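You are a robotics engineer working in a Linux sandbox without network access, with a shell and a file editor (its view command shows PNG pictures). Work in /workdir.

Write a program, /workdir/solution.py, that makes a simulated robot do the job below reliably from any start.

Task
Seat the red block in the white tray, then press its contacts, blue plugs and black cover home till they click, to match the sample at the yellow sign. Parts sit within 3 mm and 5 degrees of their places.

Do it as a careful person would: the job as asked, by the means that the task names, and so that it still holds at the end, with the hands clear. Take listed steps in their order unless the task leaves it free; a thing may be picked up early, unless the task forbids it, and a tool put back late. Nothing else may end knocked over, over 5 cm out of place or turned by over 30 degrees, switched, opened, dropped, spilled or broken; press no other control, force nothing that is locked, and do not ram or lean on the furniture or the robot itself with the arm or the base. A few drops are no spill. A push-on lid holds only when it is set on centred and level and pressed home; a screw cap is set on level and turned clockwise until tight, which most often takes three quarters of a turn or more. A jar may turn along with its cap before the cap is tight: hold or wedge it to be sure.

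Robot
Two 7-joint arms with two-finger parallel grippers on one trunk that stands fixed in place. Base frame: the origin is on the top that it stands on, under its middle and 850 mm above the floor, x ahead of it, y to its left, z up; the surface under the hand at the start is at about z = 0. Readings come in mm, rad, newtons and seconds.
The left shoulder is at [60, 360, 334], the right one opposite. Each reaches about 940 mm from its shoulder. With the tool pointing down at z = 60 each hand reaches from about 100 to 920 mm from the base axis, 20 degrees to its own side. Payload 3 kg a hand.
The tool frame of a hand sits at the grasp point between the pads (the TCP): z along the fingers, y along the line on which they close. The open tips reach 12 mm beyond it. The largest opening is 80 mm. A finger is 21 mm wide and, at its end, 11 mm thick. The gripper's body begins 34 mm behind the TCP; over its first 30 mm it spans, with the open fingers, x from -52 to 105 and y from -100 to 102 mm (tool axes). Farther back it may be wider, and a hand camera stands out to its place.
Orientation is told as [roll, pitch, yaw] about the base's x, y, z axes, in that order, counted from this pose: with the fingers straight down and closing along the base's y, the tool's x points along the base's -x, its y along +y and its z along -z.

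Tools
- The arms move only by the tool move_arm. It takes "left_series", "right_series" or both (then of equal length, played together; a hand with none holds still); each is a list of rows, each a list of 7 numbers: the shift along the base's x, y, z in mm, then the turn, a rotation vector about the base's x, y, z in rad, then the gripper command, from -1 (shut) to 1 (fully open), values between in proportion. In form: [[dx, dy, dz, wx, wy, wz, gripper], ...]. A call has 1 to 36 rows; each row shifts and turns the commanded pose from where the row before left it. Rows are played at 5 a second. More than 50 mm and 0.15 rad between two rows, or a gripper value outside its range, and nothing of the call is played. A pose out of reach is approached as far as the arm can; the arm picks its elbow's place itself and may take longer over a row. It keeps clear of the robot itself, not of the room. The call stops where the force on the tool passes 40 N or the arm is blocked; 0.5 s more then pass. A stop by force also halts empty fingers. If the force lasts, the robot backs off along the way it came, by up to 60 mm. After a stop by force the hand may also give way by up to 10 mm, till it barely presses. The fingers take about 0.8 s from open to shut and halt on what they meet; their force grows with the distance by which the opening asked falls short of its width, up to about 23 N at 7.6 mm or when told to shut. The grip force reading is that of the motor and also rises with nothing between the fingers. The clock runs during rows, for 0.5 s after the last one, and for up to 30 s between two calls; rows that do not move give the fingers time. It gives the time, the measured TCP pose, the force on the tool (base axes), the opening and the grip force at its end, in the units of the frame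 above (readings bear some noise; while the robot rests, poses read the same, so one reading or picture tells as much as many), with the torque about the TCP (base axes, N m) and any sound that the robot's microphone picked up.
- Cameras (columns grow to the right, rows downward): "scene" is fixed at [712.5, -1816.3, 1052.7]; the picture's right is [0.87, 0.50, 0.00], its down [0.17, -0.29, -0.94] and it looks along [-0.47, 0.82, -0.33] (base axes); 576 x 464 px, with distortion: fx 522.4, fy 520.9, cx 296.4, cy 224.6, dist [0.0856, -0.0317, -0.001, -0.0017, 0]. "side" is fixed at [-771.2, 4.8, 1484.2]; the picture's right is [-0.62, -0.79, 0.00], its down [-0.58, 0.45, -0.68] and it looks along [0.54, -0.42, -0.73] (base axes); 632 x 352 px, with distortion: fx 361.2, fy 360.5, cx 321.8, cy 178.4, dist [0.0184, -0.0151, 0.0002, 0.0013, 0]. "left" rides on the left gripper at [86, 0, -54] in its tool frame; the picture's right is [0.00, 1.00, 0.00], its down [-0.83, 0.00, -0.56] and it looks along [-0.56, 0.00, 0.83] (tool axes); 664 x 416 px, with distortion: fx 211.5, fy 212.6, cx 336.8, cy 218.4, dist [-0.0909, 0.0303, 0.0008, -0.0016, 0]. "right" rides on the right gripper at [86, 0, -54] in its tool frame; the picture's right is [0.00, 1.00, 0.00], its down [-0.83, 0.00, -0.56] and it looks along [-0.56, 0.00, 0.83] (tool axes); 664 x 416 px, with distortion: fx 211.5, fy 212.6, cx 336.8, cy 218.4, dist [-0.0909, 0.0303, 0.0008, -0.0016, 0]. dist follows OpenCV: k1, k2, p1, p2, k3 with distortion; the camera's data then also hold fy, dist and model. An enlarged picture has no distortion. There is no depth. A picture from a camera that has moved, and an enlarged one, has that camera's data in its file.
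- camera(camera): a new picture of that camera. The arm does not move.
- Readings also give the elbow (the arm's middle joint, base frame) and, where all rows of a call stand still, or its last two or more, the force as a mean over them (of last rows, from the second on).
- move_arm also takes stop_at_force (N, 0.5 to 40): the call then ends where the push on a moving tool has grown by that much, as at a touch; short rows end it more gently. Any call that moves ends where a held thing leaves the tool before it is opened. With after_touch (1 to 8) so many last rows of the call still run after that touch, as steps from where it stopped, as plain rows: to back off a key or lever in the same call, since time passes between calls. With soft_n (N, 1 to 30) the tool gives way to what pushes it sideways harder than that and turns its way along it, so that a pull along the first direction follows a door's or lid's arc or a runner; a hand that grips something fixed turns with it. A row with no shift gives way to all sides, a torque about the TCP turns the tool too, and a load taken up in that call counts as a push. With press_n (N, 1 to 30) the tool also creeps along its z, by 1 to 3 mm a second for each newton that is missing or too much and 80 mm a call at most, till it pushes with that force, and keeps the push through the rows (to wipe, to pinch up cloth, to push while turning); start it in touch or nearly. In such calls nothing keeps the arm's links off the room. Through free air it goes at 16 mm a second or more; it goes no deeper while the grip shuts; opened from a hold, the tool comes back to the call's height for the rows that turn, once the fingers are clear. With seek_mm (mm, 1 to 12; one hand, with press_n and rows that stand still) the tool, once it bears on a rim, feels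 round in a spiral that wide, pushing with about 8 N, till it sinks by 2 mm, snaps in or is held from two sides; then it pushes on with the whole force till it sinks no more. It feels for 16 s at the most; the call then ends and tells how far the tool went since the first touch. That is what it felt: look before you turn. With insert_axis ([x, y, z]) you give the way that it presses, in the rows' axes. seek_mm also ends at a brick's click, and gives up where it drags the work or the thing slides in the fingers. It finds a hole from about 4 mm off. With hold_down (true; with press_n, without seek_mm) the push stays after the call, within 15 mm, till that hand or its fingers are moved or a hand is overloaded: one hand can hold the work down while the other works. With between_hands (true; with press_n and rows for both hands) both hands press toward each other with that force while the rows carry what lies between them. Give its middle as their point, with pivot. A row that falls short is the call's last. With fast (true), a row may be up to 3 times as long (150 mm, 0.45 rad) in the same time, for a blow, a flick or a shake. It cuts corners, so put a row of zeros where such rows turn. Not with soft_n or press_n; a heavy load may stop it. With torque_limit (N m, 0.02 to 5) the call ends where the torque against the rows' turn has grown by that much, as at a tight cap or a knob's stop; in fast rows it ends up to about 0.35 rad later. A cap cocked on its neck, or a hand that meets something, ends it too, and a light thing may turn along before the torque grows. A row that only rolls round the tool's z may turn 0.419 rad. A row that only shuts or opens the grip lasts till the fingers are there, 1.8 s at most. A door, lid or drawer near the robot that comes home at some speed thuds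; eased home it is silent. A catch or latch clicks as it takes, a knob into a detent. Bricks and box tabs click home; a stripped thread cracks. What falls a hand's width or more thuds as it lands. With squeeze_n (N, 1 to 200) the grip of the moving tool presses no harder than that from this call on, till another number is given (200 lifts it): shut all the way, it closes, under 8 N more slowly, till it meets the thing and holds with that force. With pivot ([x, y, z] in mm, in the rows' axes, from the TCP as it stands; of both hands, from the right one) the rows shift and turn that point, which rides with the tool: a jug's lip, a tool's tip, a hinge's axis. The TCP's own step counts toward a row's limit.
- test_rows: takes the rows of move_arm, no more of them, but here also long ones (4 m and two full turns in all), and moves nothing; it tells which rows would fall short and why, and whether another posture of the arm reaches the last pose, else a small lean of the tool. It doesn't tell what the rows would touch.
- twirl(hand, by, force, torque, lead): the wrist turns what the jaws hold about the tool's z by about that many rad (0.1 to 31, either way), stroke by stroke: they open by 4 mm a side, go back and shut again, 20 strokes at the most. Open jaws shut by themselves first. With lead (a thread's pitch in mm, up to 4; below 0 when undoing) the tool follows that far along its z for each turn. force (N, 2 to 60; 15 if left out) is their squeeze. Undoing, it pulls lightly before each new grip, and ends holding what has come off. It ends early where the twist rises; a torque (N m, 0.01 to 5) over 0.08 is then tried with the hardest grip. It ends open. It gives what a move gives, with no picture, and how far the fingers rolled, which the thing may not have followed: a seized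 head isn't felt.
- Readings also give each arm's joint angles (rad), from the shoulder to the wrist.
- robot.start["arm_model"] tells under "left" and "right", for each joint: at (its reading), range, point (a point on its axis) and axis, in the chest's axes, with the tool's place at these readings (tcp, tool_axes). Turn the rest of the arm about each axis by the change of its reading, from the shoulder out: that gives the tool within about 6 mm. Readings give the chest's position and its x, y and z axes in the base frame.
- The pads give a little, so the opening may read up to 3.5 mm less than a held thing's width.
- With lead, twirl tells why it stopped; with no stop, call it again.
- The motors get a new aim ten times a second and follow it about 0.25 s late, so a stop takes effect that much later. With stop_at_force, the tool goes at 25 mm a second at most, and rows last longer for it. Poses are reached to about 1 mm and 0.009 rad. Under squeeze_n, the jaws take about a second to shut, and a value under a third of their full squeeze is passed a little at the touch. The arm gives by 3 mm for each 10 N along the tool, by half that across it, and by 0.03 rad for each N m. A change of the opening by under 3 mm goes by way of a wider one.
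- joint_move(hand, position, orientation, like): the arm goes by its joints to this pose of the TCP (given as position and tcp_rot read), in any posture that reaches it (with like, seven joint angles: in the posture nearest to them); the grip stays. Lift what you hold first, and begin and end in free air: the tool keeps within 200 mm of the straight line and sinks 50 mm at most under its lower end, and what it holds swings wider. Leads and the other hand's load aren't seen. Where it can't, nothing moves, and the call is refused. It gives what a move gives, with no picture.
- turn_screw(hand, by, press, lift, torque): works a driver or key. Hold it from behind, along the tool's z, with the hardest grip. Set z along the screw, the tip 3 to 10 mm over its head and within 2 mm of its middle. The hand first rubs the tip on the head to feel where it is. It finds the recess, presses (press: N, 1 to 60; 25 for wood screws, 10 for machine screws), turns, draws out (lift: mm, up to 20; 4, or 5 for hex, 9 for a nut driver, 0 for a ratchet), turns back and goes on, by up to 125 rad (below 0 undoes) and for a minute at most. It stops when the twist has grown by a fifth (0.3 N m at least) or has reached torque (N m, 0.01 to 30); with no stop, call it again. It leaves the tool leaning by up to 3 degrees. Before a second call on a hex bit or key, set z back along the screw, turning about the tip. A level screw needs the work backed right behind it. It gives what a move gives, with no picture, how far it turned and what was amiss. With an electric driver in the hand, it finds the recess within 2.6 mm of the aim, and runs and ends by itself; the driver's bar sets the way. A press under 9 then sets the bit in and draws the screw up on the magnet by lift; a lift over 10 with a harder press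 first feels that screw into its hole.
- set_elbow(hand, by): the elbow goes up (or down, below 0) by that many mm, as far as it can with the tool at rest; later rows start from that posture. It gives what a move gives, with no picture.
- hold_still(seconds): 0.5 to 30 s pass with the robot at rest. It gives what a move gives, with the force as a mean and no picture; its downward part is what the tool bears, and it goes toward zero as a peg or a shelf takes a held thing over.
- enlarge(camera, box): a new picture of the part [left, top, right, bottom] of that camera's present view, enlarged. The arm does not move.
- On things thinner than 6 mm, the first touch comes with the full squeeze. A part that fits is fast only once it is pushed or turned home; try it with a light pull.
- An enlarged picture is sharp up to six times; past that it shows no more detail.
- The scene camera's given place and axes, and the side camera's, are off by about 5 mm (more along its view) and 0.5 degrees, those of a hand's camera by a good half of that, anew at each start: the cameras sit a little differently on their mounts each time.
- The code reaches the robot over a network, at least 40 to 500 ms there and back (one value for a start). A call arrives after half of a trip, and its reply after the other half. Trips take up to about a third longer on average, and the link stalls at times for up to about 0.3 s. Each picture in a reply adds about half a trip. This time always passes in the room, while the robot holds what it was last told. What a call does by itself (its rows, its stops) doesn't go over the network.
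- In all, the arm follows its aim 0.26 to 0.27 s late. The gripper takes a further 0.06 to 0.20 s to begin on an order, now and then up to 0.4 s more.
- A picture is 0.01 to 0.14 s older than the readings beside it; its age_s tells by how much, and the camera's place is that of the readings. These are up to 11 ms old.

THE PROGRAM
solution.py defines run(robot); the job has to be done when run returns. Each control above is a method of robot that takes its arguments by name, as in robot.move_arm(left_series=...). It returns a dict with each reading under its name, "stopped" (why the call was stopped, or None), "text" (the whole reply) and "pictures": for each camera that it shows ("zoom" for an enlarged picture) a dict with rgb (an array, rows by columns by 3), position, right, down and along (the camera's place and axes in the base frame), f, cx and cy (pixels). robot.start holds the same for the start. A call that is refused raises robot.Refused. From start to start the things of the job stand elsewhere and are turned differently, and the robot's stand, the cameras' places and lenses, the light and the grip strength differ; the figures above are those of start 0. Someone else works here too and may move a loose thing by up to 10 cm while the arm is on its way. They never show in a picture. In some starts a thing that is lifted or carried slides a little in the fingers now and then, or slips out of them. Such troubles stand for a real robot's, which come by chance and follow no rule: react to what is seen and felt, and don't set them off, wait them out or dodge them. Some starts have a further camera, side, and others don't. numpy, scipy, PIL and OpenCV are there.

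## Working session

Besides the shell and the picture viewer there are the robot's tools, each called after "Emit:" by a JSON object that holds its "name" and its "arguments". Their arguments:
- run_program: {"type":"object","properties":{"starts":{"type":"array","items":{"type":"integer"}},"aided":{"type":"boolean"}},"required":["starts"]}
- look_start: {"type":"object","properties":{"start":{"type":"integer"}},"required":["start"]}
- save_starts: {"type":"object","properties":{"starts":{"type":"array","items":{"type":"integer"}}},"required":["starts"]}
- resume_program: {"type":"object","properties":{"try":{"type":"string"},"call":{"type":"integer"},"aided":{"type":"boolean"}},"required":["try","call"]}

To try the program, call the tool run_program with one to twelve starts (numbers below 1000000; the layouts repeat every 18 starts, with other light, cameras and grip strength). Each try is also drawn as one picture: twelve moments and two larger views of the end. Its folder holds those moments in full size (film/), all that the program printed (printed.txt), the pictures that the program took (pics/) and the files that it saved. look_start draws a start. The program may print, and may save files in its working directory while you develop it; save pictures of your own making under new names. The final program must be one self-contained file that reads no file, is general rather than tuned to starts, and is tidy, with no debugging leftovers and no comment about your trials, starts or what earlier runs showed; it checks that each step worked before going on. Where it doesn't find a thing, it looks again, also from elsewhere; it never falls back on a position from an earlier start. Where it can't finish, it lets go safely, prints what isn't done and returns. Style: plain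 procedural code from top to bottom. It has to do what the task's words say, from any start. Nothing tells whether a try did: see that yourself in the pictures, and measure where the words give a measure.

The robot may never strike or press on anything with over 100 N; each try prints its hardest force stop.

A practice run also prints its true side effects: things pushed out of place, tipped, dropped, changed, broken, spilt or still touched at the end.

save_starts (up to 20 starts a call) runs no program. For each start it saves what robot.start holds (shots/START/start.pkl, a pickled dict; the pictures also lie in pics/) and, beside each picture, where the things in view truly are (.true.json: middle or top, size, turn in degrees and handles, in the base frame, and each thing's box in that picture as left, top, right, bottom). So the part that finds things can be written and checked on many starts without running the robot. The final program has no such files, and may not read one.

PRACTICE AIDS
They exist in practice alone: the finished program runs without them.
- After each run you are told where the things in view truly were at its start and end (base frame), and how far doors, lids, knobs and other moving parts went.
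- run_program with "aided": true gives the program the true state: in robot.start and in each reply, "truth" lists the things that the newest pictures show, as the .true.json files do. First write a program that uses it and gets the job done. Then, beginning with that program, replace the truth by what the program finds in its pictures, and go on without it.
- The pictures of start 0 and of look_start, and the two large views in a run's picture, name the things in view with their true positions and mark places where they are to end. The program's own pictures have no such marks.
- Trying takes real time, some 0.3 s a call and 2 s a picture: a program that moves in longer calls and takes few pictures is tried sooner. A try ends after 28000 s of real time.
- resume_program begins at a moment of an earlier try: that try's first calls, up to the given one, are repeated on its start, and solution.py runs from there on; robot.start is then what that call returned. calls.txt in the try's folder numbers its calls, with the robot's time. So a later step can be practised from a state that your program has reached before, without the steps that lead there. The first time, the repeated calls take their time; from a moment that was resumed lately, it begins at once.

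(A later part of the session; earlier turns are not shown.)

```bash
cd /workdir && cat src/e_look.py
```

```text
# ---------------------------------------------------------------- looking

def camera_pose(picture):
    axes = np.stack([picture["right"], picture["down"], picture["along"]], axis=1)
    return np.array(picture["position"], float), Rotation.from_matrix(axes).as_matrix()


def note_mount(cell, hand, picture):
    """Adds a picture's pose to the running mean of where the camera sits on the tool."""
    cell.photos[hand] += 1
    mount = compose(inverse(tool_pose(cell, hand)), camera_pose(picture))
    cell.mount[hand] = blend(cell.mount.get(hand, mount), mount, 1 / cell.photos[hand])


def photograph(cell, hand, points):
    """An enlarged picture of the part of the hand camera's view that holds these points."""
    lens = cell.robot.start["pictures"][hand]
    rays = local(compose(tool_pose(cell, hand), cell.mount[hand]), points)
    rays = (rays[:, :2] / np.maximum(rays[:, 2:], 1.0)).clip(-1.5, 1.5)
    uv = rays * (1 + lens["dist"][0] * (rays ** 2).sum(1, keepdims=True).clip(0, 1)) * lens["f"] + [lens["cx"], lens["cy"]]
    size = np.array(lens["rgb"].shape[1::-1])
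    low, high = np.clip(uv.min(0), 0, size - 40), np.clip(uv.max(0), 40, size)
    shot = cell.robot.enlarge(camera=hand, box=[int(round(v)) for v in (*low, *high)])["pictures"]["zoom"]
    note_mount(cell, hand, shot)
    given, rgb = camera_pose(shot), shot["rgb"].astype(np.float32)
    tool = compose(given, inverse(cell.mount[hand]))
    screens = finger_boxes(tool, cell.now[hand + "_width"]) + palm_boxes(tool)[:1]
    sharpness = shot["f"] / np.linalg.norm(np.mean(points, axis=0) - given[0])
    return {"rgb": rgb, "edges": edge_field(rgb, max(1.1, 0.6 * sharpness)), "f": shot["f"],
            "centre": np.array([shot["cx"], shot["cy"]]), "given": given, "tool": tool, "screens": screens,
            "load": [(body[0], body[1] + 2.0) for body in load_boxes(cell, hand, tool)],
            "pose": compose(given, cell.correction.get(hand, ORIGIN))}


def around(pose, x, y, low, high):
    return corners(box(pose, (-x, -y, low), (x, y, high)))


def view_pose(cell, hand, target, yaw, pitch, distance):
    """The tool pose from which the camera has the target in the middle of its free view."""
    tool = tool_at(np.zeros(3), yaw, pitch)
    eye = compose(tool, cell.mount[hand])
    return shifted(tool, target - eye[0] - distance * unit(eye[1] @ [0, -0.25, 1]))


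def look_from(cell, hand, poses, points, count):
    """Pictures of these points from the first few of the poses that are clear, in reach and well apart."""
    pics = []
    for pose in poses:
        if len(pics) == count:
            break
        fresh = not near_any(place(pose, cell.mount[hand][0]), [pic["given"][0] for pic in pics], 85)
        if fresh and gap(hand_shape(cell, hand), pose, obstacles(cell)) > 20 and travel(cell, hand, pose):
            pics.append(photograph(cell, hand, points))
    return pics


def in_sight(cell, hand, tool, points):
    """Tells for each point whether the camera would see it, past the fingers and their load, with the tool at this pose."""
    eye = compose(tool, cell.mount[hand])
    x, y, z = local(eye, points).T
    screens = finger_boxes(tool, max(cell.opening[hand], cell.now[hand + "_width"])) + load_boxes(cell, hand, tool)
    hidden = blocked([(pose, half + 5) for pose, half in screens], eye[0], points)
    return (abs(x) < z) & (-0.8 * z < y) & (y < 0.5 * z) & ~hidden


def close_views(cell, hand, spot):
    """Tool poses from which the camera sees this spot from close by, the handiest first."""
    tool, parts, views = tool_pose(cell, hand), boxes_of(cell.parts.items()), []
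    yaw = heading(spot - SHOULDER[hand]) + EASY_YAW[hand] + to_polar(hand, tool)[5]
    for twist, pitch, back, side in itertools.product(
            range(-135, 181, 45), (0, -20, 20), (90, 30, 140), (60, -60, 0, 130, -130)):
        eye = spot + turn(yaw + twist) @ [-back, side, 175.0]
        pose = tool_at(np.zeros(3), yaw + twist, pitch)
        pose = shifted(pose, eye - place(pose, cell.mount[hand][0]))
        if in_sight(cell, hand, pose, spot + 20 * np.array([EX, EY, -EX, -EY])).all() and not blocked(parts, eye, spot):
            turning = abs(to_polar(hand, pose)[5] - to_polar(hand, tool)[5])
            views.append((turning / 90 + abs(pitch) / 15 + abs(np.hypot(back, side) - 110) / 25
                          + 3 * strain(hand, pose) ** 4 + np.linalg.norm(pose[0] - tool[0]) / 1000, pose))
    return [pose for _, pose in sorted(views, key=lambda view: view[0]) if strain(hand, pose) < 0.97]


def hands_for(cell, spot):
    """Both hands: first the one at work, unless the other is much nearer to this spot."""
    return sorted(SHOULDER, key=lambda hand: np.linalg.norm(spot - SHOULDER[hand]) - 330 * (hand == cell.hand))


def inspect(cell, spot, points):
    """Two close pictures of these points, from different sides."""
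    for hand in hands_for(cell, spot):
        use_hand(cell, hand)
        pics = look_from(cell, hand, close_views(cell, hand, spot), points, 2)
        if len(pics) == 2:
            return pics
    return []


def views_of(cell, hand, target, angles):
    easy = heading(target - SHOULDER[hand]) + EASY_YAW[hand]
    return [view_pose(cell, hand, target, easy + yaw, pitch, distance) for yaw, pitch, distance in angles]


def mark_position(pic, pose, mark):
    """Where the picture shows the tray's yellow dot (mark 0) or the recess of one of its screws."""
    radius, step = (4.5, 0.15) if mark == 0 else (1.4, 0.15)
    grid = place(pose, ground_grid(TRAY_MARKS[mark], 2 * radius + 2.4, step, TRAY_MARKS[mark][2]))
    rgb = sample(pic["rgb"], project(pic, grid))
    signal = rgb[..., :2].mean(-1) - rgb[..., 2] if mark == 0 else -rgb.mean(-1)
    r = np.linalg.norm(ground_grid((0, 0), round(1.8 * radius / step) * step, step, 0.0), axis=-1)
    disc, near = np.clip((radius - r) / 0.5 + 0.5, 0, 1), r < 1.6 * radius
    score = cv2.matchTemplate(signal, ((disc - disc[near].mean()) * near).astype(np.float32), cv2.TM_CCORR)
    top = np.maximum(score - (score.max() - 0.1 * np.ptp(score)), 0)
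    i, j = np.array(ndimage.center_of_mass(top)) + len(r) // 2
    return project(pic, sample(grid.astype(np.float32), np.array([j, i])))


def calibrate(cell, hand):
    """Finds how the hand's camera really sits on its mount, from the tray's marks seen from several sides."""
    centre = place(cell.parts["tray"], [0, 0, 24])
    angles = [(-100, 0, 200), (0, 30, 220), (100, 0, 190), (10, 0, 170), (-55, 10, 220), (55, 10, 220), (-20, 15, 260)]
    pics = look_from(cell, hand, views_of(cell, hand, centre, angles), around(cell.parts["tray"], 84, 56, 24, 24), 4)
    screens = boxes_of(seated_pins(cell) + [part for part in cell.parts.items() if part[0] == "block"])
    seen = []
    for pic in pics:
        tray = find_part([pic], "tray", centre, 90, screens=screens)
        if tray is not None:
            tray = fit([pic], model_of("tray"), tray, (3, 3, 5, 1, 1, 2), (1.5, 1, 0.7), screens)
            shown = in_view(pic, place(tray, TRAY_MARKS), screens)
            seen += [(pic, mark, mark_position(pic, tray, mark)) for mark in np.flatnonzero(shown)]

    def unpack(x):
        return (x[:3], Rotation.from_rotvec(x[3:6] / 1000).as_matrix()), flat_pose(*x[6:8], 0, x[8])

    def misses(x):
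        correction, tray = unpack(x)
        marks = place(tray, TRAY_MARKS)
        errors = [(project(dict(pic, pose=compose(pic["given"], correction)), marks[mark]) - uv)
                  * np.linalg.norm(marks[mark] - pic["given"][0]) / pic["f"] for pic, mark, uv in seen]
        return np.r_[np.ravel(errors), x[:3] / 30, x[3:6] / 50]

    x = np.r_[np.zeros(6), centre[:2], heading(cell.parts["tray"][1][:, 0])]
    for loss in ("soft_l1", "cauchy"):
        x = least_squares(misses, x, loss=loss, f_scale=0.2).x
    if (np.linalg.norm(misses(x)[:-6].reshape(-1, 2), axis=1) < 0.5).sum() < 10:
        raise Trouble("the tray's marks were not seen well enough to check the camera")
    cell.correction[hand], cell.parts["tray"] = unpack(x)


def use_hand(cell, hand):
    """Makes this the hand at work: the other goes to rest, and this one's camera is checked once."""
    rest(cell, OTHER[hand])
    cell.hand = hand
    unwind(cell, hand)
    if hand not in cell.correction:
        calibrate(cell, hand)


def note_part(cell, name, pose):
    cell.parts[name] = pose
    if name == "block" and cell.joined:
        cell.parts["tray"] = shifted(pose, -POCKET_FLOOR * EZ)


def find_parts(cell, pics, names, centre, half):
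    for name in names:
        pair = ("tray", "block") if cell.joined and name == "block" else (name,)
        others = [part for part in cell.parts.items() if part[0] not in pair]
        pose = find_part(pics, name, centre, half, boxes_of(others), POCKET_FLOOR * (len(pair) - 1))
        if pose is not None:
            note_part(cell, name, pose)


def get_bearings(cell):
    """Finds the sample, the tray and the block from high above the table."""
    rest(cell, "left")
    wanted = ("sample", "tray", "block")
    for x, y, yaw in ((400, -50, 45), (400, 150, 45), (450, -300, 0), (550, -50, 20), (330, -100, 90)):
        spot = flat_pose(x, y, 0, yaw)
        view = view_pose(cell, "right", spot[0], yaw, 14, 480)
        for pic in look_from(cell, "right", [view], around(spot, 260, 470, 0, 0), 1):
            find_parts(cell, [pic], wanted, spot[0], 430)
        if all(name in cell.parts for name in wanted):
            cell.area = work_area(cell)
            cell.outskirts = outskirts(cell)
            return calibrate(cell, "right")
    raise Trouble("not found: " + ", ".join(name for name in wanted if name not in cell.parts))


def overlook(cell, area, half, height, count):
    """Pictures of a patch of the table from places round it; each call uses other places."""
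    cell.surveys += 1
    hand, poses = cell.hand, []
    area = min((area, compose(area, flat_pose(0, 0, 0, 180))),
               key=lambda frame: abs(to_polar(hand, tool_at(frame[0], heading(frame[1][:, 0])))[5]))
    for angle in 47.0 * cell.surveys + np.array([0, 180, 90, 270, 45, 225, 135, 315]):
        offset = turn(angle) @ EX * [0.25, 0.45, 0] * height + height * EZ
        tool = tool_at(np.zeros(3), heading(area[1][:, 0]), 19 + np.degrees(np.arctan2(offset[0], height)))
        poses.append(shifted(tool, place(area, offset) - place(tool, cell.mount[hand][0])))
    pics = look_from(cell, hand, poses, around(area, *half, 0, 40), count)
    return pics if len(pics) > 1 else []


def in_bounds(cell, spot):
    """Whether a spot lies in the work area, where a hand can get at it."""
    return (spot[0] > 60 and distance_to(cell.outskirts, spot) > 30 and distance_to(trunk_boxes(), spot) > 45
            and distance_to(sign_boxes(cell.parts["sample"]), spot) > 15)


def visits(pin, spots):
    return sum(np.linalg.norm(middle(*pin[:2]) - spot) < 10 for spot in spots)


def note_pins(cell, pics, centre, half, count, least):
    """Replaces what is known of the loose pins in this square by what the pictures show."""
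    known = [pose for kind, pose, _ in cell.pins if np.abs(middle(kind, pose) - centre)[:2].max() < half]
    found = [pin for pin in find_pins(pics, centre, half, cell.parts, seated_pins(cell), count, known)
             if in_bounds(cell, middle(*pin[:2])) and pin[2] > (SURE if visits(pin, cell.in_vain) else least)]
    fresh = [middle(*pin[:2]) for pin in found]
    cell.pins = found + [pin for pin in cell.pins if np.abs(middle(*pin[:2]) - centre)[:2].max() > half - 12
                         and not near_any(middle(*pin[:2]), fresh, 10)]


def near_any(point, others, distance):
    return any(np.linalg.norm(point - other) < distance for other in others)


def work_area(cell):
    """A frame in the middle of the table's used part, with y along the row of parts and x away from the robot."""
    row = cell.parts["sample"][0] - cell.parts["block"][0]
    centre, across = cell.parts["block"][0] + 0.45 * row, unit(np.cross(row, EZ))
    across *= np.sign(across @ centre)
    return flat_pose(*(centre - 40 * across)[:2], 0, heading(across))


def outskirts(cell):
    """Boxes that stand for whatever else may be on the table round the work area."""
    low, high = sorted(local(cell.area, cell.parts[name][0])[1] for name in ("block", "sample"))
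    return [box(cell.area, (x0, y0, -50), (x1, y1, 150)) for x0, x1, y0, y1 in (
        (-900, -280, -900, 900), (280, 900, -900, 900), (-280, 280, -900, low - 140), (-280, 280, high + 140, 900))]


def missing_parts(cell):
    held = [load.name for load in cell.load.values()]
    return [name for name in ("block", "cover") if name not in cell.parts and name not in held]


def survey(cell):
    """Looks for the parts and pins anew, over the whole work area at once."""
    use_hand(cell, "right")
    pics = overlook(cell, cell.area, (210, 330), 390, 4)
    if pics:
        held = [load.name for load in cell.load.values()] + ["sample"] + ["tray"] * cell.joined
        find_parts(cell, pics, [name for name in SIZE if name not in held], cell.area[0], 360)
        note_pins(cell, pics, cell.area[0], 290, 24, 0.1)


def search_patch(cell, spot):
    """Looks more closely round one spot, also for parts that do not lie flat."""
    use_hand(cell, hands_for(cell, spot)[0])
    pics = overlook(cell, (spot * [1, 1, 0], cell.area[1]), (130, 150), 290, 3)
    if pics:
        find_parts(cell, pics, missing_parts(cell), spot, 190)
        for name in missing_parts(cell):
            pose = find_propped_part(pics, name, spot, cell.parts["sample"])
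            if pose is not None:
                cell.parts[name] = pose
        note_pins(cell, pics, spot, 135, 14, 0.15)


def search(cell):
    """Looks where something was lost; else over the whole work area, at once or patch by patch in turn."""
    if cell.lost is not None:
        spot, cell.lost = cell.lost, None
        return search_patch(cell, spot)
    cell.searches += 1
    if cell.searches > 9:
        raise Trouble("it was not found")
    if cell.searches % 3:
        survey(cell)
    else:
        for x, y in ((-120, 230), (-120, 0), (-120, -230), (120, -230), (120, 0), (120, 230)):
            search_patch(cell, place(cell.area, [x, y, 0]))


def read_sample(cell):
    """Notes the kind of pin in each hole of the sample."""
    pose = cell.parts["sample"]
    target, front = place(pose, [0, 0, 50]), heading(pose[1][:, 1])
    for hand in ("right", "left"):
        use_hand(cell, hand)
        poses = [view_pose(cell, hand, target, front + yaw, pitch, 220) for yaw, pitch in (
            (180, 34), (100, 0), (-100, 0), (60, 0), (-60, 0), (0, 0), (140, 20), (-140, 20))]
        pics = look_from(cell, hand, poses, around(pose, 78, 48, 24, 66), 2)
        pose = find_part(pics, "sample", target, 90) if pics else None
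        if pose is not None:
            cell.parts["sample"] = pose
            cell.pattern = [pin_kind(pics, compose(pose, (hole + 4.5 * EZ, np.eye(3))), sign_boxes(pose)) for hole in HOLES]
            return
        pose = cell.parts["sample"]
    raise Trouble("the sample could not be read")
```

```bash
cd /workdir && sed -n 1,300p src/f_skills.py
```

```text
# ---------------------------------------------------------------- picking up

def tip_depth(pitch):
    """How far below the TCP the lowest corner of the fingers lies."""
    return 12.0 * np.cos(np.radians(pitch)) + 10.5 * abs(np.sin(np.radians(pitch)))


def upright(pose, point, share=1.0):
    """The pose after it has been turned about one of its points towards the vertical."""
    rotation = blend(pose, (pose[0], swing(pose[1][:, 2], EZ) @ pose[1]), share)[1]
    return place(pose, point) - rotation @ point, rotation


def part_grasps(name, pose):
    """Ways to grip the block or the cover by its long sides, as (cost, tool pose, opening)."""
    shares = (0, 0.5, 1) if tilt(pose) > 4 else (0,)
    for share, lift, yaw, x, pitch, opening in itertools.product(
            shares, (0, 4.5), (0, 180), (0, -12, 12, -24, 24, -33, 33, -42, 42), (0, -15, 15, -28, 28), (68, 58)):
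        frame = upright(pose, np.array([x, 0, 17.0]), share)
        tool = compose(frame, tool_at((x, 0, FINGERTIPS_AT[name] + lift + tip_depth(pitch)), yaw, pitch))
        askew = abs(90 - angle_between(tool[1][:, 1], pose[1][:, 2]))
        if askew < 13 and angle_between(tool[1][:, 2], -pose[1][:, 2]) < 30:
            yield abs(x) / 8 + max(pitch / 3, -pitch / 5) + (opening < 60) + 3 * share + lift / 2 + askew / 5, tool, opening


def pin_grasps(kind, pose):
    """Ways to grip a lying pin by its shank or a standing one by its head, as (cost, tool pose, opening)."""
    if tilt(pose) > 45:
        spot = place(pose, [0, 0, 3.0])
        for opening, lift in itertools.product((24, 16, 11), (0, 1.5, 3, 4.5)):
            tool = tool_at([*spot[:2], max(13.3, spot[2] + 7 + lift)], heading(pose[1][:, 2]))
            yield 8 - opening / 3 + 2 * lift, tool, opening
        return
    frame = pose if tilt(pose) > 3 else upright(pose, np.array([0, 0, 26.0]))
    for yaw, pitch, opening in itertools.product(range(0, 360, 15), (0, -12, 12, -24, 24, -36, 36, -44, 44), (22, 14)):
        tool = compose(frame, tool_at((0, 0, FINGERTIPS_AT[kind] + tip_depth(pitch)), yaw, pitch))
        yield abs(pitch) / 8 + 1.5 * (opening < 20), tool, opening


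def pinches(kind, pose):
    """Ways to get some hold on a lying pin, across it or by both ends, as (cost, tool pose, opening)."""
    spot, outline = middle(kind, pose), edge_points(thing_boxes(kind, pose), 2.0)
    for yaw, aside in itertools.product(range(0, 360, 15), (0, -0.5, 0.5, -1, 1)):
        tool = tool_at([*spot[:2], max(13.3, spot[2] + 7)], heading(pose[1][:, 2]) + yaw)
        tool = shifted(tool, aside * (6 + 7 * np.cos(np.radians(yaw)) ** 2) * tool[1][:, 0])
        x, y, _ = np.abs(local(tool, outline)).T
        yield 2 * abs(aside) + 2 * abs(np.sin(np.radians(2 * yaw))), tool, 2 * round(y[x < 12].max()) + 6


def easy_to_take(cell, name, pose):
    """Whether there would be room for a plain grip on the block or the cover if it lay at this pose."""
    options = [(cost, hand, tool, opening) for cost, tool, opening in part_grasps(name, pose) if cost < 5 for hand in SHOULDER]
    return any(ranked(cell, options, cell.parts[name]))


def seating_cost(cell, hand, held):
    """The cost of bringing a thing that is held like this to the handiest of the seats that it is meant for."""
    if held[1][2, 2] > -0.5:
        hand, held = OTHER[hand], inverse(tool_at(34 * EZ, 0))
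    tools = sorted((compose(seat, inverse(held)) for seat in cell.seats), key=lambda tool: effort(hand, tool))
    least = next((effort(hand, tool) for tool in tools if gap(PALM, tool, boxes_of(seated_pins(cell))) > 1.5), 1.0)
    return 3 * least ** 4 + 50 * (least > 0.97)


def repeats(cell, hand, tool):
    """How often a grip like this one has been tried before."""
    return sum(other == hand and np.linalg.norm(pose[0] - tool[0]) < 15 and np.abs(pose[1] - tool[1]).max() < 0.3
               for other, pose in cell.grips)


def hover_over(cell, name, pose, grasps, later_cost=lambda hand, tool: 0.0):
    """Brings the handiest hand just above a thing, and gives that hand and its pose for one of these grasps."""
    options = [(cost + 4 * repeats(cell, hand, tool), hand, tool, opening)
               for cost, tool, opening in grasps for hand in SHOULDER]
    for hand, tool, opening in ranked(cell, options, pose, 0.8, later_cost):
        use_hand(cell, hand)
        cell.opening[hand] = opening
        back = -tool[1][:, 2] if name in SIZE else EZ if tilt(pose) > 45 else pose[1][:, 2]
        if travel(cell, hand, at_height(shifted(tool, 29 * back), HOVER_HEIGHT), [tool]):
            cell.grips.append((hand, tool))
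            return hand, tool
    raise NoRoom("there was no room to take it")


def open_spot(cell, hand, near):
    """A roomy place in the work area that this hand reaches with ease, not far from the given one."""
    spots = place(cell.area, [[x, y, 0] for x in range(-140, 41, 15) for y in range(-240, 241, 15)])
    tall = boxes_of([("sample", cell.parts["sample"])] + seated_pins(cell)) + trunk_boxes()
    room = np.minimum(distance_to(obstacles(cell), spots), 0.45 * distance_to(tall, spots)).clip(0, 55)
    awkward = [effort(hand, tool_at(spot, heading(spot - SHOULDER[hand]) + EASY_YAW[hand])) > 0.85 for spot in spots]
    return spots[np.argmax(room - np.linalg.norm(spots - near, axis=1) / 20 - 50 * np.array(awkward))]


def lift_out(cell, kind, pose):
    """Carries a lying pin, held in any way, to where there is room for a proper grip."""
    hand, tool = hover_over(cell, kind, pose, pinches(kind, pose))
    cell.pins, cell.lost = [pin for pin in cell.pins if pin[1] is not pose], pose[0]
    if lower(cell, hand, tool, 8.0, 4.0) > 3 or set_fingers(cell, hand, 0.0) < 3:
        raise Trouble("the fingers got no hold on it")
    cell.load[hand] = SimpleNamespace(name=kind, pose=compose(inverse(tool_pose(cell, hand)), pose),
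                                      width=cell.now[hand + "_width"], home=open_spot(cell, hand, pose[0]))
    put_down(cell, hand)


def push_out(cell, name, pose):
    """Pushes the block or the cover along the table with the shut fingers, to where there is room to grip it."""
    shape, others = shape_of(thing_boxes(name, ORIGIN), 6.0), obstacles(cell, pose, SURE)
    least, outermost = min(gap(shape, pose, others), 4.0) - 1.0, max(local(cell.area, pose[0])[0], 60.0)
    for length, side in itertools.product((35, 60, 85, 110), range(4)):
        angle = heading(pose[1][:, 0]) + 90 * side
        way = turn(angle) @ EX
        steps, goal = [by * way for by in range(5, length + 10, 10)], shifted(pose, length * way)
        if (local(cell.area, goal[0])[0] > outermost or not in_bounds(cell, goal[0])
                or min(gap(shape, shifted(pose, by), others) for by in steps) < least or not easy_to_take(cell, name, goal)):
            continue
        start = np.r_[pose[0][:2], 18.0] - (SIZE[name][side % 2] / 2 + 18) * way
        tools = [tool_at(start, angle + yaw) for yaw in range(0, 360, 90)]
        stances = [(0.0, tool, 0) for tool in tools if min(gap(PALM, shifted(tool, by), others) for by in steps) > 2]
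        with contextlib.suppress(NoRoom):
            hand, tool = hover_over(cell, name, pose, stances)
            if lower(cell, hand, tool, 8.0, 4.0) < 3:
                nudge(cell, hand, (length + 7) * way, 5.0, stop_at_force=6.0)
                cell.parts[name] = shifted(pose, ((tool_pose(cell, hand)[0] - tool[0]) @ way - 7) * way)
            nudge(cell, hand, 45 * EZ - 4 * way)
            return


def take(cell, name, pose, pics):
    """Grips a thing that these pictures show, after a last look at it, and gives the hand that holds it.

    If there is no room for that, the thing is brought into the open for the next attempt.
    """
    try:
        hand, tool = hover_over(cell, name, pose, (pin_grasps if name in PIN_LENGTH else part_grasps)(name, pose),
                                lambda hand, tool: seating_cost(cell, hand, compose(inverse(tool), pose)))
    except NoRoom:
        if name not in PIN_LENGTH:
            push_out(cell, name, pose)
        elif tilt(pose) > 45:
            lift_out(cell, name, pose)
        raise
    cell.pins = [pin for pin in cell.pins if pin[1] is not pose]
    cell.parts.pop(name, None)
    model, bodies = model_of(name), thing_boxes(name, pose)
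    last = photograph(cell, hand, np.concatenate([corners(body, 8.0) for body in bodies]))
    found = fit(pics + [last], model, pose, (1.5, 1.5, 1, 2, 2, 0.01 if name in PIN_LENGTH else 2), (1.5, 1, 0.7))
    offset = max(ground_grid((0, 0), 2.5, 0.5, 0.0).reshape(-1, 3), key=lambda by: quality([last], model, shifted(found, by)))
    if quality([last], model, shifted(found, offset)) < 0.28:
        cell.lost = pose[0]
        raise Trouble("it is no longer where it was")
    found = shifted(found, (offset @ tool[1][:, 1]) * tool[1][:, 1])
    tool = shifted(tool, (middle(name, found) - middle(name, pose)) * [1, 1, 0])
    move(cell, hand, tool, 8.0, stop_at_force=4.0)
    if tool_pose(cell, hand)[0][2] > tool[0][2] + 3:
        cell.lost = pose[0]
        raise Trouble("the fingers did not get down to it")
    if name in PIN_LENGTH and tilt(found) < 3:
        found = upright(found, np.array([0, 0, 21.0]))
    close_on(cell, hand, name, found, found[0])
    cell.searches = 0
    return hand


def close_on(cell, hand, name, pose, home):
    """Shuts the fingers on a thing and notes how the pads have lined it up between them."""
    position, rotation = compose(inverse(tool_pose(cell, hand)), pose)
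    if name in PIN_LENGTH:
        side = unit(EY - rotation[1, 2] * rotation[:, 2])
        rotation = np.stack([np.cross(side, rotation[:, 2]), side, rotation[:, 2]], axis=1)
        width = 2 * (SHANK_RADIUS if rotation[2, 2] > -0.5 else PIN_RADIUS[name])
    else:
        width = SIZE[name][1]
    opening, measured = cell.opening[hand], set_fingers(cell, hand, 0.0)
    if not width - 3.5 < measured < width + 1.5:
        set_fingers(cell, hand, opening)
        cell.lost = home
        raise Trouble("the fingers did not close on it")
    lined = swing(rotation[:, 1], np.sign(rotation[1, 1]) * EY)
    held = lined @ position * [1, 0, 1], lined @ rotation
    cell.load[hand] = SimpleNamespace(name=name, pose=held, width=measured, home=home)


def release(cell, hand, by):
    set_fingers(cell, hand, cell.load.pop(hand).width + by)


def fetch_part(cell, name):
    """Finds and grips the block or the cover, and gives the hand that holds it."""
    for _ in range(6):
        if name not in cell.parts:
            search(cell)
            continue
        expected = cell.parts[name]
        pics = inspect(cell, place(expected, [0, 0, SIZE[name][2] + 2]), around(expected, 72, 62, 0, 40))
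        spread = (5, 5, 0.5, 0.01, 0.01, 5) if tilt(expected) < 1 and abs(expected[0][2]) < 3 else (5, 5, 3, 4, 4, 5)
        pose = best_part(pics, name, [expected], spread, ()) if pics else None
        if pose is None:
            cell.lost = cell.parts.pop(name)[0]
        else:
            cell.parts[name] = pose
            note_pins(cell, pics, pose[0], 62, 8, SURE)
            return take(cell, name, pose, pics)
    raise Trouble("it was not found")


def appeal(cell, pin, kind):
    """How worthwhile it is to go and look at this possible pin."""
    return min(pin[2], 0.55) * 0.6 ** visits(pin, cell.in_vain) * (1.0 if pin[0] == kind else 0.3)


def fetch_pin(cell, kind):
    """Finds and grips a loose pin of this kind, and gives the hand that holds it."""
    while True:
        choice = [pin for pin in cell.pins if appeal(cell, pin, kind) > (0.22 if cell.searches < 3 else 0.15)]
        if not choice or cell.lost is not None:
            search(cell)
            continue
        spot = middle(*max(choice, key=lambda pin: appeal(cell, pin, kind) * 0.8 ** visits(pin, cell.tried))[:2])
        cell.tried.append(spot)
        pics = inspect(cell, spot, around((spot, np.eye(3)), 42, 42, -spot[2], 46 - spot[2]))
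        if pics:
            note_pins(cell, pics, spot, 40, 6, SURE)
            for name, pose, _ in cell.pins:
                if name == kind and np.linalg.norm(middle(kind, pose) - spot) < 25:
                    return take(cell, kind, pose, pics)
        cell.in_vain.append(spot)


def measure_load(cell, hand):
    """Measures how the block or the cover has slid and turned between the pads, if its top is in good view."""
    load = cell.load[hand]
    model, top = model_of(load.name), SIZE[load.name][2]
    pic = dict(photograph(cell, hand, around(load_pose(cell, hand), 58, 27, top - 12, top)), load=[])
    held, grip, best = compose(pic["tool"], load.pose), inverse(load.pose)[0], 0.5
    for x, z, angle in sorted(itertools.product((0, -4, 4), (0, -3, -6, -9, -12, 3), range(-18, 19, 6)), key=np.linalg.norm):
        pose = compose(held, (grip - turn(0, angle) @ grip + [x, 0, z], turn(0, angle)))
        pose = fit([pic], model, pose, (2, 0.7, 3, 1, 4, 1), (2, 1.5, 1, 0.6, 0.4))
        score = quality([pic], model, pose) * (local(pose, pic["pose"][0])[2] > top + 30)
        if score > best:
            best, load.pose = score, compose(inverse(pic["tool"]), pose)
        if best > 0.65:
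            break


def hand_over(cell, giver):
    """The hand that has taken a lying pin by its shank offers its head to the other hand."""
    taker, load, side = OTHER[giver], cell.load[giver], 1 if giver == "right" else -1
    if taker not in cell.correction:
        use_hand(cell, taker)
    rest(cell, taker)
    if not travel(cell, giver, tool_at(MEETING, 90 * side, -45)):
        raise Trouble("the hands could not meet")
    pin, facing = load_pose(cell, giver), tool_at(MEETING, -90 * side, -45)[1]
    cell.opening[taker] = 22.0

    def grip_pose(back):
        return place(pin, [0, 0, FINGERTIPS_AT[load.name] + 12 + back]), swing(-facing[:, 2], pin[1][:, 2]) @ facing

    if not travel(cell, taker, grip_pose(130), [grip_pose(0)]):
        raise Trouble("the hands could not meet")
    pics = []
    for back, aside in ((70, 50), (45, 0)):
        move(cell, taker, shifted(grip_pose(back), aside * EX))
        pics.append(photograph(cell, taker, around(pin, 25, 25, -5, 50)))
    screens = finger_boxes(tool_pose(cell, giver), load.width)
    pin = fit(pics, model_of(load.name), pin, (3, 3, 3, 6, 6, 0.01), (4, 3, 2, 1, 0.7), screens)
    try:
        if move(cell, taker, grip_pose(0), 8.0, stop_at_force=4.0):
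            raise Trouble("the hands touched each other")
        close_on(cell, taker, load.name, pin, load.home)
    except Trouble:
        move(cell, taker, grip_pose(130))
        raise
    release(cell, giver, 12.0)
    nudge(cell, giver, -90 * tool_pose(cell, giver)[1][:, 2])
    use_hand(cell, taker)
    return taker


# ---------------------------------------------------------------- assembling

def holder(cell):
    return next(iter(cell.load), None)


def aim(cell, hand, target):
    """The tool pose that brings the load to the target pose."""
    return compose(target, inverse(cell.load[hand].pose))


def lower(cell, hand, goal, step, force):
    """Lowers the tool towards the goal till it meets this force, and gives the height that is left."""
    move(cell, hand, shifted(goal, -0.4 * force * EZ * (force > 5)), step, stop_at_force=force)
    return tool_pose(cell, hand)[0][2] - goal[0][2]


def refit_base(cell, pic, name):
    """Measures the tray, or the block in it, once more."""
```

```bash
cd /workdir && sed -n 300,570p src/f_skills.py; cat dbg.py dev.py mk.sh
```

```text
    """Measures the tray, or the block in it, once more."""
    screens, model = boxes_of(seated_pins(cell)), model_of(name)
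    pose = fit([pic], model, cell.parts[name], (3, 3, 0.1, 0.01, 0.01, 2), (2.5, 1.5, 1, 0.6, 0.5), screens)
    if quality([pic], model, pose, screens) > 0.4:
        note_part(cell, name, pose)
    elif not cell.base_doubted:
        cell.base_doubted = True
        survey(cell)
        raise Trouble("the tray is no longer where it was")
    cell.base_doubted = False


def aim_for(cell, pose, yaws):
    """Notes the seats that the next load is meant for: this pose, turned by any of these angles."""
    cell.seats = [compose(pose, flat_pose(0, 0, 0, yaw)) for yaw in yaws]


def bring_over(cell, hand, base, height):
    """Carries the block or the cover over its seat, measures both, and gives the pose of the seat."""
    use_hand(cell, hand)
    outline = model_of(base)(cell.parts[base], None)[0]
    options = [(0.0, hand, aim(cell, hand, shifted(seat, 9 * EZ)), 58) for seat in cell.seats]
    for _, tool, _ in ranked(cell, options, cell.parts[base], -1.0):
        looks = [shifted(tool, turn(angle) @ [aside, 0, 60]) for aside in (30, 55, 80, 105) for angle in range(0, 360, 30)]
        looks.sort(key=lambda pose: -min(0.8, in_sight(cell, hand, pose, outline).mean()) + 0.2 * strain(hand, pose) ** 4
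                   + np.linalg.norm(pose[0] - tool[0]) / 1000)
        if any(travel(cell, hand, pose, [shifted(tool, 40 * EZ), tool]) for pose in looks[:12]):
            break
    else:
        put_down(cell, hand)
        raise Trouble("its seat is out of reach with this grip")
    yaw = 180 * (compose(tool, cell.load[hand].pose)[1][:, 0] @ cell.parts[base][1][:, 0] < 0)
    refit_base(cell, photograph(cell, hand, around(cell.parts[base], 76, 48, 24, 24)), base)
    seat = compose(cell.parts[base], flat_pose(0, 0, height, yaw))
    if not travel(cell, hand, aim(cell, hand, shifted(seat, 50 * EZ))):
        raise Trouble("the hand did not get there")
    measure_load(cell, hand)
    return seat


def feel_in(cell, hand, width, force):
    """Feels round for the opening with the load bearing on its rim, and pushes the load in."""
    play(cell, hand, [cell.aimed[hand]] * 2, press_n=force, seek_mm=width, insert_axis=[0.0, 0.0, -1.0])


def height_over(cell, hand, pose):
    return load_pose(cell, hand)[0][2] - pose[0][2]


def seat_block(cell):
    """Sets the block into the tray's pocket, key dot to key dot, and checks that it sits flat.

    If it meets the rim it is lifted and tried a little to one side, since sliding it would drag the tray along.
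    """
    aim_for(cell, shifted(cell.parts["tray"], POCKET_FLOOR * EZ), [0])
    hand = holder(cell) or fetch_part(cell, "block")
    cell.vacated.append(cell.load[hand].home)
    seat = bring_over(cell, hand, "tray", POCKET_FLOOR)
    for x, y in ((0, 0), (1, 1), (-1, -1), (1, -1), (-1, 1), (0, 1.6), (0, -1.6), (1.6, 0), (-1.6, 0), (0, 0)):
        goal = aim(cell, hand, compose(seat, flat_pose(x, y, 0, 0)))
        lower(cell, hand, shifted(goal, 13 * EZ), 8.0, 5.0)
        if any(lower(cell, hand, goal, 2.0, force) < 3.5 for force in (7.0, 9.0)):
            break
    else:
        feel_in(cell, hand, 3.0, 6.0)
    if height_over(cell, hand, seat) > 3.5:
        raise Trouble("it did not go into the pocket")
    left_at = cell.parts["block"] = load_pose(cell, hand)
    release(cell, hand, 9.0)
    pics = inspect(cell, place(left_at, [0, 0, 26]), around(left_at, 80, 56, 9, 24))
    guesses = [left_at, seat] + [pose for _, pose in part_guesses(pics, "block", seat, 80, 2)] if pics else []
    found = best_part(pics, "block", guesses, (3, 3, 3, 3, 3, 3), ())
    if found is None or np.abs(place(found, HOLES) - place(seat, HOLES))[:, 2].max() > 2.5:
        cell.lost = cell.parts.pop("block")[0]
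        raise Trouble("it does not sit flat in the tray")
    cell.joined = True
    note_part(cell, "block", flat_pose(*found[0][:2], seat[0][2], heading(found[1][:, 0])))


def clear_cover(cell):
    """Moves the cover to the place that the block has left, if it lies on something or pins would bar taking it later."""
    later = SimpleNamespace(**dict(vars(cell), seated=dict(enumerate(cell.pattern))))
    if not holder(cell):
        if "cover" not in cell.parts:
            search(cell)
        pose = cell.parts.get("cover")
        if pose is None or pose[0][2] < 2.5 and easy_to_take(SimpleNamespace(**dict(vars(later), pins=[])), "cover", pose):
            return
    aim_for(cell, flat_pose(*cell.vacated[0][:2], 0, 0), range(0, 360, 45))
    hand = holder(cell) or fetch_part(cell, "cover")
    cover, options = shape_of(thing_boxes("cover", ORIGIN), 6.0), []
    for x, y, yaw in itertools.product((0, -15, 15), (0, -15, 15), range(0, 360, 15)):
        goal = flat_pose(*cell.vacated[0][:2] + [x, y], 0, yaw)
        room = gap(cover, goal, obstacles(cell))
        if room > 5:
            options.append((np.hypot(x, y) / 10 + max(0, 25 - room) / 4, hand, aim(cell, hand, goal), 68))
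    found = any(travel(cell, hand, shifted(tool, 45 * EZ), [tool]) for _, tool, _ in ranked(later, options, None))
    if found:
        cell.parts["cover"] = set_down(cell, hand)
    else:
        put_down(cell, hand)


def line_up_pin(cell, hand, hole):
    """Brings the pin over its hole, measures the block, and gives the tool's pose with the pin seated."""
    use_hand(cell, hand)
    aim_for(cell, hole_pose(cell, hole, -SHANK), range(0, 360, 15))
    options = [(0.0, hand, aim(cell, hand, seat), 13) for seat in cell.seats]
    choices = ranked(cell, options, cell.parts["block"], -1.5)
    if not any(travel(cell, hand, shifted(tool, 56 * EZ), [tool]) for _, tool, _ in choices):
        put_down(cell, hand)
        raise Trouble("its hole is out of reach with this grip")
    refit_base(cell, photograph(cell, hand, around(cell.parts["block"], 56, 29, 24, 24)), "block")
    return aim(cell, hand, (hole_pose(cell, hole, -SHANK)[0], upright(load_pose(cell, hand), np.zeros(3))[1]))


def press(cell, hand, top, opening, force):
    """Presses down with the fingertips at this pose, and gives the height at which they came to rest above it."""
    cell.opening[hand] = opening
    for tool in sorted((compose(top, tool_at(12 * EZ, yaw)) for yaw in (0, 180)), key=lambda pose: strain(hand, pose)):
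        if travel(cell, hand, shifted(tool, 25 * EZ), [tool]):
            height = lower(cell, hand, tool, 2.0, force)
            nudge(cell, hand, 35 * EZ)
            return height
    raise Trouble("it is out of reach for pressing")


def seat_pin(cell, hole, kind):
    """Pushes a pin of this kind into this hole of the block till it clicks."""
    if hole in cell.seated:
        return press_pin(cell, cell.hand, hole)
    aim_for(cell, hole_pose(cell, hole, -SHANK), range(0, 360, 45))
    hand = holder(cell) or fetch_pin(cell, kind)
    if cell.load[hand].pose[1][2, 2] > -0.5:
        hand = hand_over(cell, hand)
    tool, clicks = line_up_pin(cell, hand, hole), cell.clicks
    lower(cell, hand, shifted(tool, 22 * EZ), 8.0, 4.0)
    left = lower(cell, hand, shifted(tool, 9 * EZ), 2.0, 7.0) + 9
    if cell.clicks == clicks and left > SHANK - 3:
        feel_in(cell, hand, 5.0, 12.0)
        tool = cell.aimed[hand][0] * [1, 1, 0] + tool[0] * EZ, tool[1]
        left = cell.aimed[hand][0][2] - tool[0][2]
    if cell.clicks == clicks and left < SHANK - 3:
        left = lower(cell, hand, shifted(tool, -2 * EZ), 2.5, 16.0)
    if cell.clicks == clicks and left > 10:
        nudge(cell, hand, 40 * EZ)
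        cell.misses += 1
        if cell.misses % 2 == 0:
            put_down(cell, hand)
        raise Trouble("it did not go into its hole")
    release(cell, hand, 6.0)
    cell.seated[hole] = kind
    nudge(cell, hand, 40 * EZ)
    if cell.clicks == clicks:
        press_pin(cell, hand, hole)


def press_pin(cell, hand, hole):
    """Presses a pin that is in its hole home with the shut fingers."""
    clicks = cell.clicks
    head = hole_pose(cell, hole, PIN_LENGTH[cell.seated[hole]] - SHANK)
    height = press(cell, hand, head, 0.0, 22.0)
    if height < -4:
        del cell.seated[hole]
        cell.lost = head[0]
        raise Trouble("it is not in its hole")
    if cell.clicks == clicks and height > 1.2:
        raise Trouble("it did not click home")


def seat_cover(cell):
    """Lays the cover over the pins, presses it home and checks that it sits flat."""
    if not cell.covered:
        aim_for(cell, shifted(cell.parts["tray"], COVER_SEAT * EZ), [0, 180])
        hand = holder(cell) or fetch_part(cell, "cover")
        seat = bring_over(cell, hand, "block", COVER_SEAT - POCKET_FLOOR)
        lower(cell, hand, aim(cell, hand, shifted(seat, 40 * EZ)), 8.0, 5.0)
        if all(lower(cell, hand, aim(cell, hand, shifted(seat, 10 * EZ)), 2.5, force) > 7 for force in (4.0, 9.0)):
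            nudge(cell, hand, 30 * EZ)
            raise Trouble("it did not go over the pins")
        release(cell, hand, 9.0)
        cell.parts["cover"], cell.covered = seat, True
        nudge(cell, hand, 35 * EZ)
    seat, clicks = cell.parts["cover"], cell.clicks
    for x in (0, -30, 30):
        height = press(cell, cell.hand, compose(seat, flat_pose(x, 0, SIZE["cover"][2], 0)), 38.0, 30.0)
        if cell.clicks > clicks and height < 1.5:
            break
    pics = inspect(cell, place(seat, [0, 0, 22]), around(seat, 76, 48, -4, 37))
    found = best_part(pics, "cover", [seat], (3, 3, 3, 3, 3, 3), boxes_of(seated_pins(cell))) if pics else None
    if found is None or np.abs(place(found, HOLES) - place(seat, HOLES)).max() > 2.0:
        raise Trouble("it does not sit flat on the block")


def set_down(cell, hand):
    """Lowers the load till it touches, lets it go and gives its pose."""
    nudge(cell, hand, -(load_pose(cell, hand)[0][2] + 2) * EZ, 3.0, stop_at_force=3.5)
    pose = load_pose(cell, hand)
    release(cell, hand, 12.0)
    return pose


def put_down(cell, hand):
    """Sets the load down where it was taken from, or else where the hand is."""
    load, pose = cell.load[hand], load_pose(cell, hand)
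    if load.pose[1][2, 2] > -0.5:
        goal = tool_at([*load.home[:2], HOVER_HEIGHT], heading(load.home - SHOULDER[hand]) + EASY_YAW[hand])
    else:
        goal = aim(cell, hand, (load.home + 15 * EZ, upright(pose, np.zeros(3))[1]))
    travel(cell, hand, goal)
    cell.lost = set_down(cell, hand)[0]


# ---------------------------------------------------------------- the job

def attempt(cell, what, step, *arguments):
    """Runs a step and tells whether it worked."""
    try:
        step(cell, *arguments)
        return True
    except (Trouble, cell.robot.Refused, LookupError, ValueError, cv2.error) as trouble:
        print(f"{what}: {trouble}")
        return False


def persist(cell, what, step, *arguments):
    """Tries a step till it works, a few times at the most, and tells whether it did. The hands end empty."""
    done = any(attempt(cell, what, step, *arguments) for _ in range(6))
    for hand in list(cell.load):
        attempt(cell, "letting go", put_down, hand)
    return done


def make_room(cell):
    """The job goes on even if the cover could not be moved aside."""
    persist(cell, "moving the cover aside", clear_cover)


def run(robot):
    cell = SimpleNamespace(
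        # the robot and its cameras
        robot=robot, now={}, aimed={}, opening={hand: 80.0 for hand in SHOULDER}, hand="right", load={}, clicks=0,
        mount={}, photos={hand: 0 for hand in SHOULDER}, correction={},
        # what has been seen
        area=None, outskirts=[], parts={}, pins=[], pattern=[], lost=None, base_doubted=False,
        # what has been attempted
        surveys=0, searches=0, tried=[], in_vain=[], grips=[], misses=0,
        # how far the job has come
        seats=[], vacated=[], joined=False, seated={}, covered=False)
    note(cell, robot.start)
    for hand in SHOULDER:
        cell.aimed[hand] = tool_pose(cell, hand)
        note_mount(cell, hand, robot.start["pictures"][hand])
    undone = ["the whole job"]
    if all(persist(cell, "looking", step) for step in (get_bearings, survey, read_sample)):
        pins = [(f"{kind} pin {hole + 1}", seat_pin, hole, kind) for hole, kind in enumerate(cell.pattern)]
        stages = [[("block", seat_block)], [("room for the cover", make_room)], [pin for pin in pins if pin[3] != "blue"],
                  [pin for pin in pins if pin[3] == "blue"], [("cover", seat_cover)]]
        for stage in stages:
            for _ in range(2):
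                stage[:] = [step for step in stage if not persist(cell, *step)]
            if stage:
                break
        undone = [step[0] for stage in stages for step in stage]
    for hand in SHOULDER:
        persist(cell, "clearing the hands", rest, hand)
    print("Not done: " + ", ".join(undone) if undone else "Done.")


# ======== development wrappers (not part of the final program)
import pickle, time, traceback
np.set_printoptions(precision=1, suppress=True, linewidth=200)
LOGF = open('trace.txt', 'w'); PICS = []; CELL = []; T0 = time.time()
def fmt(v):
    if isinstance(v, tuple) and len(v) == 2 and isinstance(v[1], np.ndarray) and v[1].shape == (3, 3):
        e = Rotation.from_matrix(v[1] if v[1][2, 2] > 0 else v[1] @ TOOL_DOWN).as_euler('ZYX', degrees=True)
        return '<%s|%s>' % (' '.join('%.1f' % x for x in v[0]), ' '.join('%.1f' % x for x in e))
    if isinstance(v, SimpleNamespace): return '.'
    if isinstance(v, dict): return 'pic%d' % v['id'] if 'id' in v else '{..}'
    if isinstance(v, (list, tuple)): return '[' + ','.join(fmt(x) for x in v[:14]) + ']'
    if isinstance(v, np.ndarray): return str(v) if v.size < 7 else 'arr'
    if isinstance(v, float): return '%.2f' % v
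    return str(v)
def log(*a):
    c = CELL[0].now.get('clock', 0) if CELL else 0
    LOGF.write('%6.1f ' % c + ' '.join(x if isinstance(x, str) else fmt(x) for x in a) + '\n'); LOGF.flush()
def wrap_fn(name, before=None, after=None):
    f = globals()[name]
    def g(*a, **k):
        if before: before(*a, **k)
        r = f(*a, **k)
        if after: after(r, *a, **k)
        return r
    globals()[name] = g
_print = print
def print(*a):
    _print('%.0f' % CELL[0].now.get('clock', 0), *a); log('PRINT', *[str(x) for x in a])
LAST = {}
def _note(c, r):
    CELL or CELL.append(c); LAST['text'] = r['text']
wrap_fn('note', _note)
def _play(r, c, h, poses, **o):
    t = tool_pose(c, h); extra = [l[:70] for l in LAST['text'].split('\n') if not l.startswith(('left', 'right', 'chest', 'clock', 'truth'))]
    log('  play', h[0], len(poses), str(o.get('stop_at_force', '')), t, 'err', t[0] - poses[-1][0], 'F', np.array(c.now[h + '_contact_force']), 'w', c.now[h + '_width'], 'e%.0f' % _elb(c, h), np.array(c.now[h + '_elbow']).round(), str(extra or ''))
wrap_fn('play', None, _play)
def _photo(p, c, h, pts):
    p['id'] = len(PICS); PICS.append({k: (cv2.imencode('.png', v.astype(np.uint8))[1] if k == 'rgb' else v) for k, v in p.items() if k != 'edges'}); PICS[-1]['sharp'] = p['f'] / np.linalg.norm(np.mean(pts, axis=0) - p['given'][0])
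    PICS[-1]['state'] = dict(pins=list(c.pins), parts=dict(c.parts), seated=dict(c.seated), load={k: dict(vars(v)) for k, v in c.load.items()}, hand=h, truth=c.now.get('truth'))
    log('  photo', p['id'], h[0], 'settle', p['tool'][0] - tool_pose(c, h)[0])
wrap_fn('photograph', None, _photo)
wrap_fn('way_to', None, lambda r, c, h, g, then=(): r is None and log('  noway', h[0], g, 'strain', float(max(strain(h, p) for p in (g, *then))), LAST.pop('test', '')[:400].replace('\n', ' ')))
wrap_fn('find_part', None, lambda r, pics, n, *a, **k: log(' find_part', pics, n, r, r and float(quality(pics, model_of(n), r))))
wrap_fn('find_pins', None, lambda r, pics, *a: log(' find_pins', pics, ' '.join('%s%s:%.2f' % (k[0], fmt(np.r_[middle(k, p), tilt(p)]), q) for k, p, q in r)))
FP = []
wrap_fn('find_pins', lambda pics, c, h, parts, s, n, g: FP.append((CELL[0].now["clock"], [p["id"] for p in pics], c, h, dict(parts), n, list(g))))
wrap_fn('calibrate', None, lambda r, c, h: log('calib', h, c.correction[h], c.parts['tray']))
wrap_fn('hover_over', None, lambda r, c, n, p, *a: log(' grasp', n, p, r, c.opening[r[0]]))
wrap_fn('read_sample', None, lambda r, c: log('pattern', c.pattern))
wrap_fn('close_on', None, lambda r, c, h, *a: log(' closed', c.load[h].pose, c.load[h].width))
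wrap_fn('measure_load', None, lambda r, c, h: log(' held', c.load[h].pose))
wrap_fn('feel_in', None, lambda r, c, h, *a: log(' feel', str([l[:200] for l in LAST['text'].split('\n') if not l.startswith(('left', 'right', 'chest', 'clock', 'truth'))])))
def _elb(c, h):
    side = unit(np.cross(EZ, tool_pose(c, h)[0] - SHOULDER[h])); return float((c.now[h + '_elbow'] - SHOULDER[h]) @ side)
_re = raise_elbow
def raise_elbow(c, h, allowed):
    e0, t0 = _elb(c, h), c.now['clock']; _re(c, h, allowed)
    if c.now['clock'] != t0: log(' elbow', e0, '->', _elb(c, h), np.array(c.now[h + '_elbow']), str(c.now['stopped']))
wrap_fn('refit_base', None, lambda r, c, p, n: log(' base', p, c.parts[n], float(quality([p], model_of(n), c.parts[n], boxes_of(seated_pins(c))))))
wrap_fn('best_part', None, lambda r, pics, n, g, sp, sc: len(g) == 1 and log(' best_part', pics, n, r, r and float(quality(pics, model_of(n), r, sc))))
wrap_fn('find_propped_part', None, lambda r, pics, n, *a: log(' propped', pics, n, r, r and float(quality(pics, model_of(n), r))))
wrap_fn('unwind', lambda c, h: abs(c.now[h + '_joint angles'][2]) > 1.2 and log(' unwind', h, str(c.now[h + '_joint angles'])), lambda r, c, h: 'joint' in LAST.get('op', '') and log(' unwound', LAST.pop('op'), str(c.now[h + '_joint angles']), str(c.now['stopped'])))
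wrap_fn('lower', None, lambda r, *a: log(' lower', float(r)))
for _n in ('seat_block', 'seat_pin', 'seat_cover', 'survey', 'search_patch', 'hand_over', 'put_down', 'press_pin', 'clear_cover', 'lift_out', 'push_out'):
    wrap_fn(_n, lambda c, *a, _n=_n, **k: log('==', _n, *a, 'real %.0f cpu %.0f' % (time.time() - T0, time.process_time())))
_run = run
class Spy:
    def __init__(self, r): self.r = r
    def __getattr__(self, k): return getattr(self.r, k)
    def joint_move(self, **k):
        LAST['op'] = 'joint'; return self.r.joint_move(**k)
    def test_rows(self, **k):
        r = self.r.test_rows(**k); LAST['test'] = 'n%d ' % len(list(k.values())[0]) + r['text']; return r
def run(robot):
    try: _run(Spy(robot))
    finally:
        pickle.dump(PICS, open('pics.pkl', 'wb')); pickle.dump(FP, open('fp.pkl', 'wb')); _print('real %.0f cpu %.0f pics %d clicks %d' % (time.time() - T0, time.process_time(), len(PICS), CELL[0].clicks))
import numpy as np,cv2,pickle,time,glob,sys
src=''.join(open(f).read() for f in sorted(glob.glob('/workdir/src/*.py')))
exec(compile(src,'src','exec'))
from util import montage
np.set_printoptions(precision=2,suppress=True,linewidth=200)
def pics_of(run):
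    d=(glob.glob(f'/workdir/runs/{run}')+glob.glob(f'/workdir/runs/{run}*'))[0]; return [dict(p,rgb=cv2.imdecode(p['rgb'],1)) if p['rgb'].ndim<3 else p for p in pickle.load(open(d+'/pics.pkl','rb'))]
def ready(p):
    rgb=p['rgb'].astype(np.float32); return dict(p,rgb=rgb,edges=edge_field(rgb,max(1.1,0.6*p['sharp'])))
def draw(pic,edges,k=1,im=None,col=(0,255,0)):
    if im is None: im=cv2.resize(pic['rgb'].astype(np.uint8)[...,::-1],None,fx=k,fy=k,interpolation=cv2.INTER_CUBIC)
    P,T,w=edges; ok=(w>0)&in_view(dict(pic,load=[]),P)
    for u in project(pic,P[ok]): cv2.circle(im,tuple(((u+0.5)*k-0.5).round().astype(int)),1 if k>1 else 0,col,-1)
    return im
def show(ims,cols=2,scale=1.0):
    import os
    if os.path.exists('/tmp/m.png'): os.remove('/tmp/m.png')
    montage([np.ascontiguousarray(i['rgb'][...,::-1]).astype(np.uint8) if isinstance(i,dict) else i for i in ims],'/tmp/m.png',cols,scale)
if __name__=='__main__':
    P=pics_of(sys.argv[1]); show([P[int(i)] for i in sys.argv[2:]])
#!/bin/bash
cd /workdir; cat src/*.py > final.py; cat final.py dbg.py > solution.py; python3 -m pyflakes final.py 2>/dev/null; python3 -c "exec(open('final.py').read())"; wc -l final.py
```

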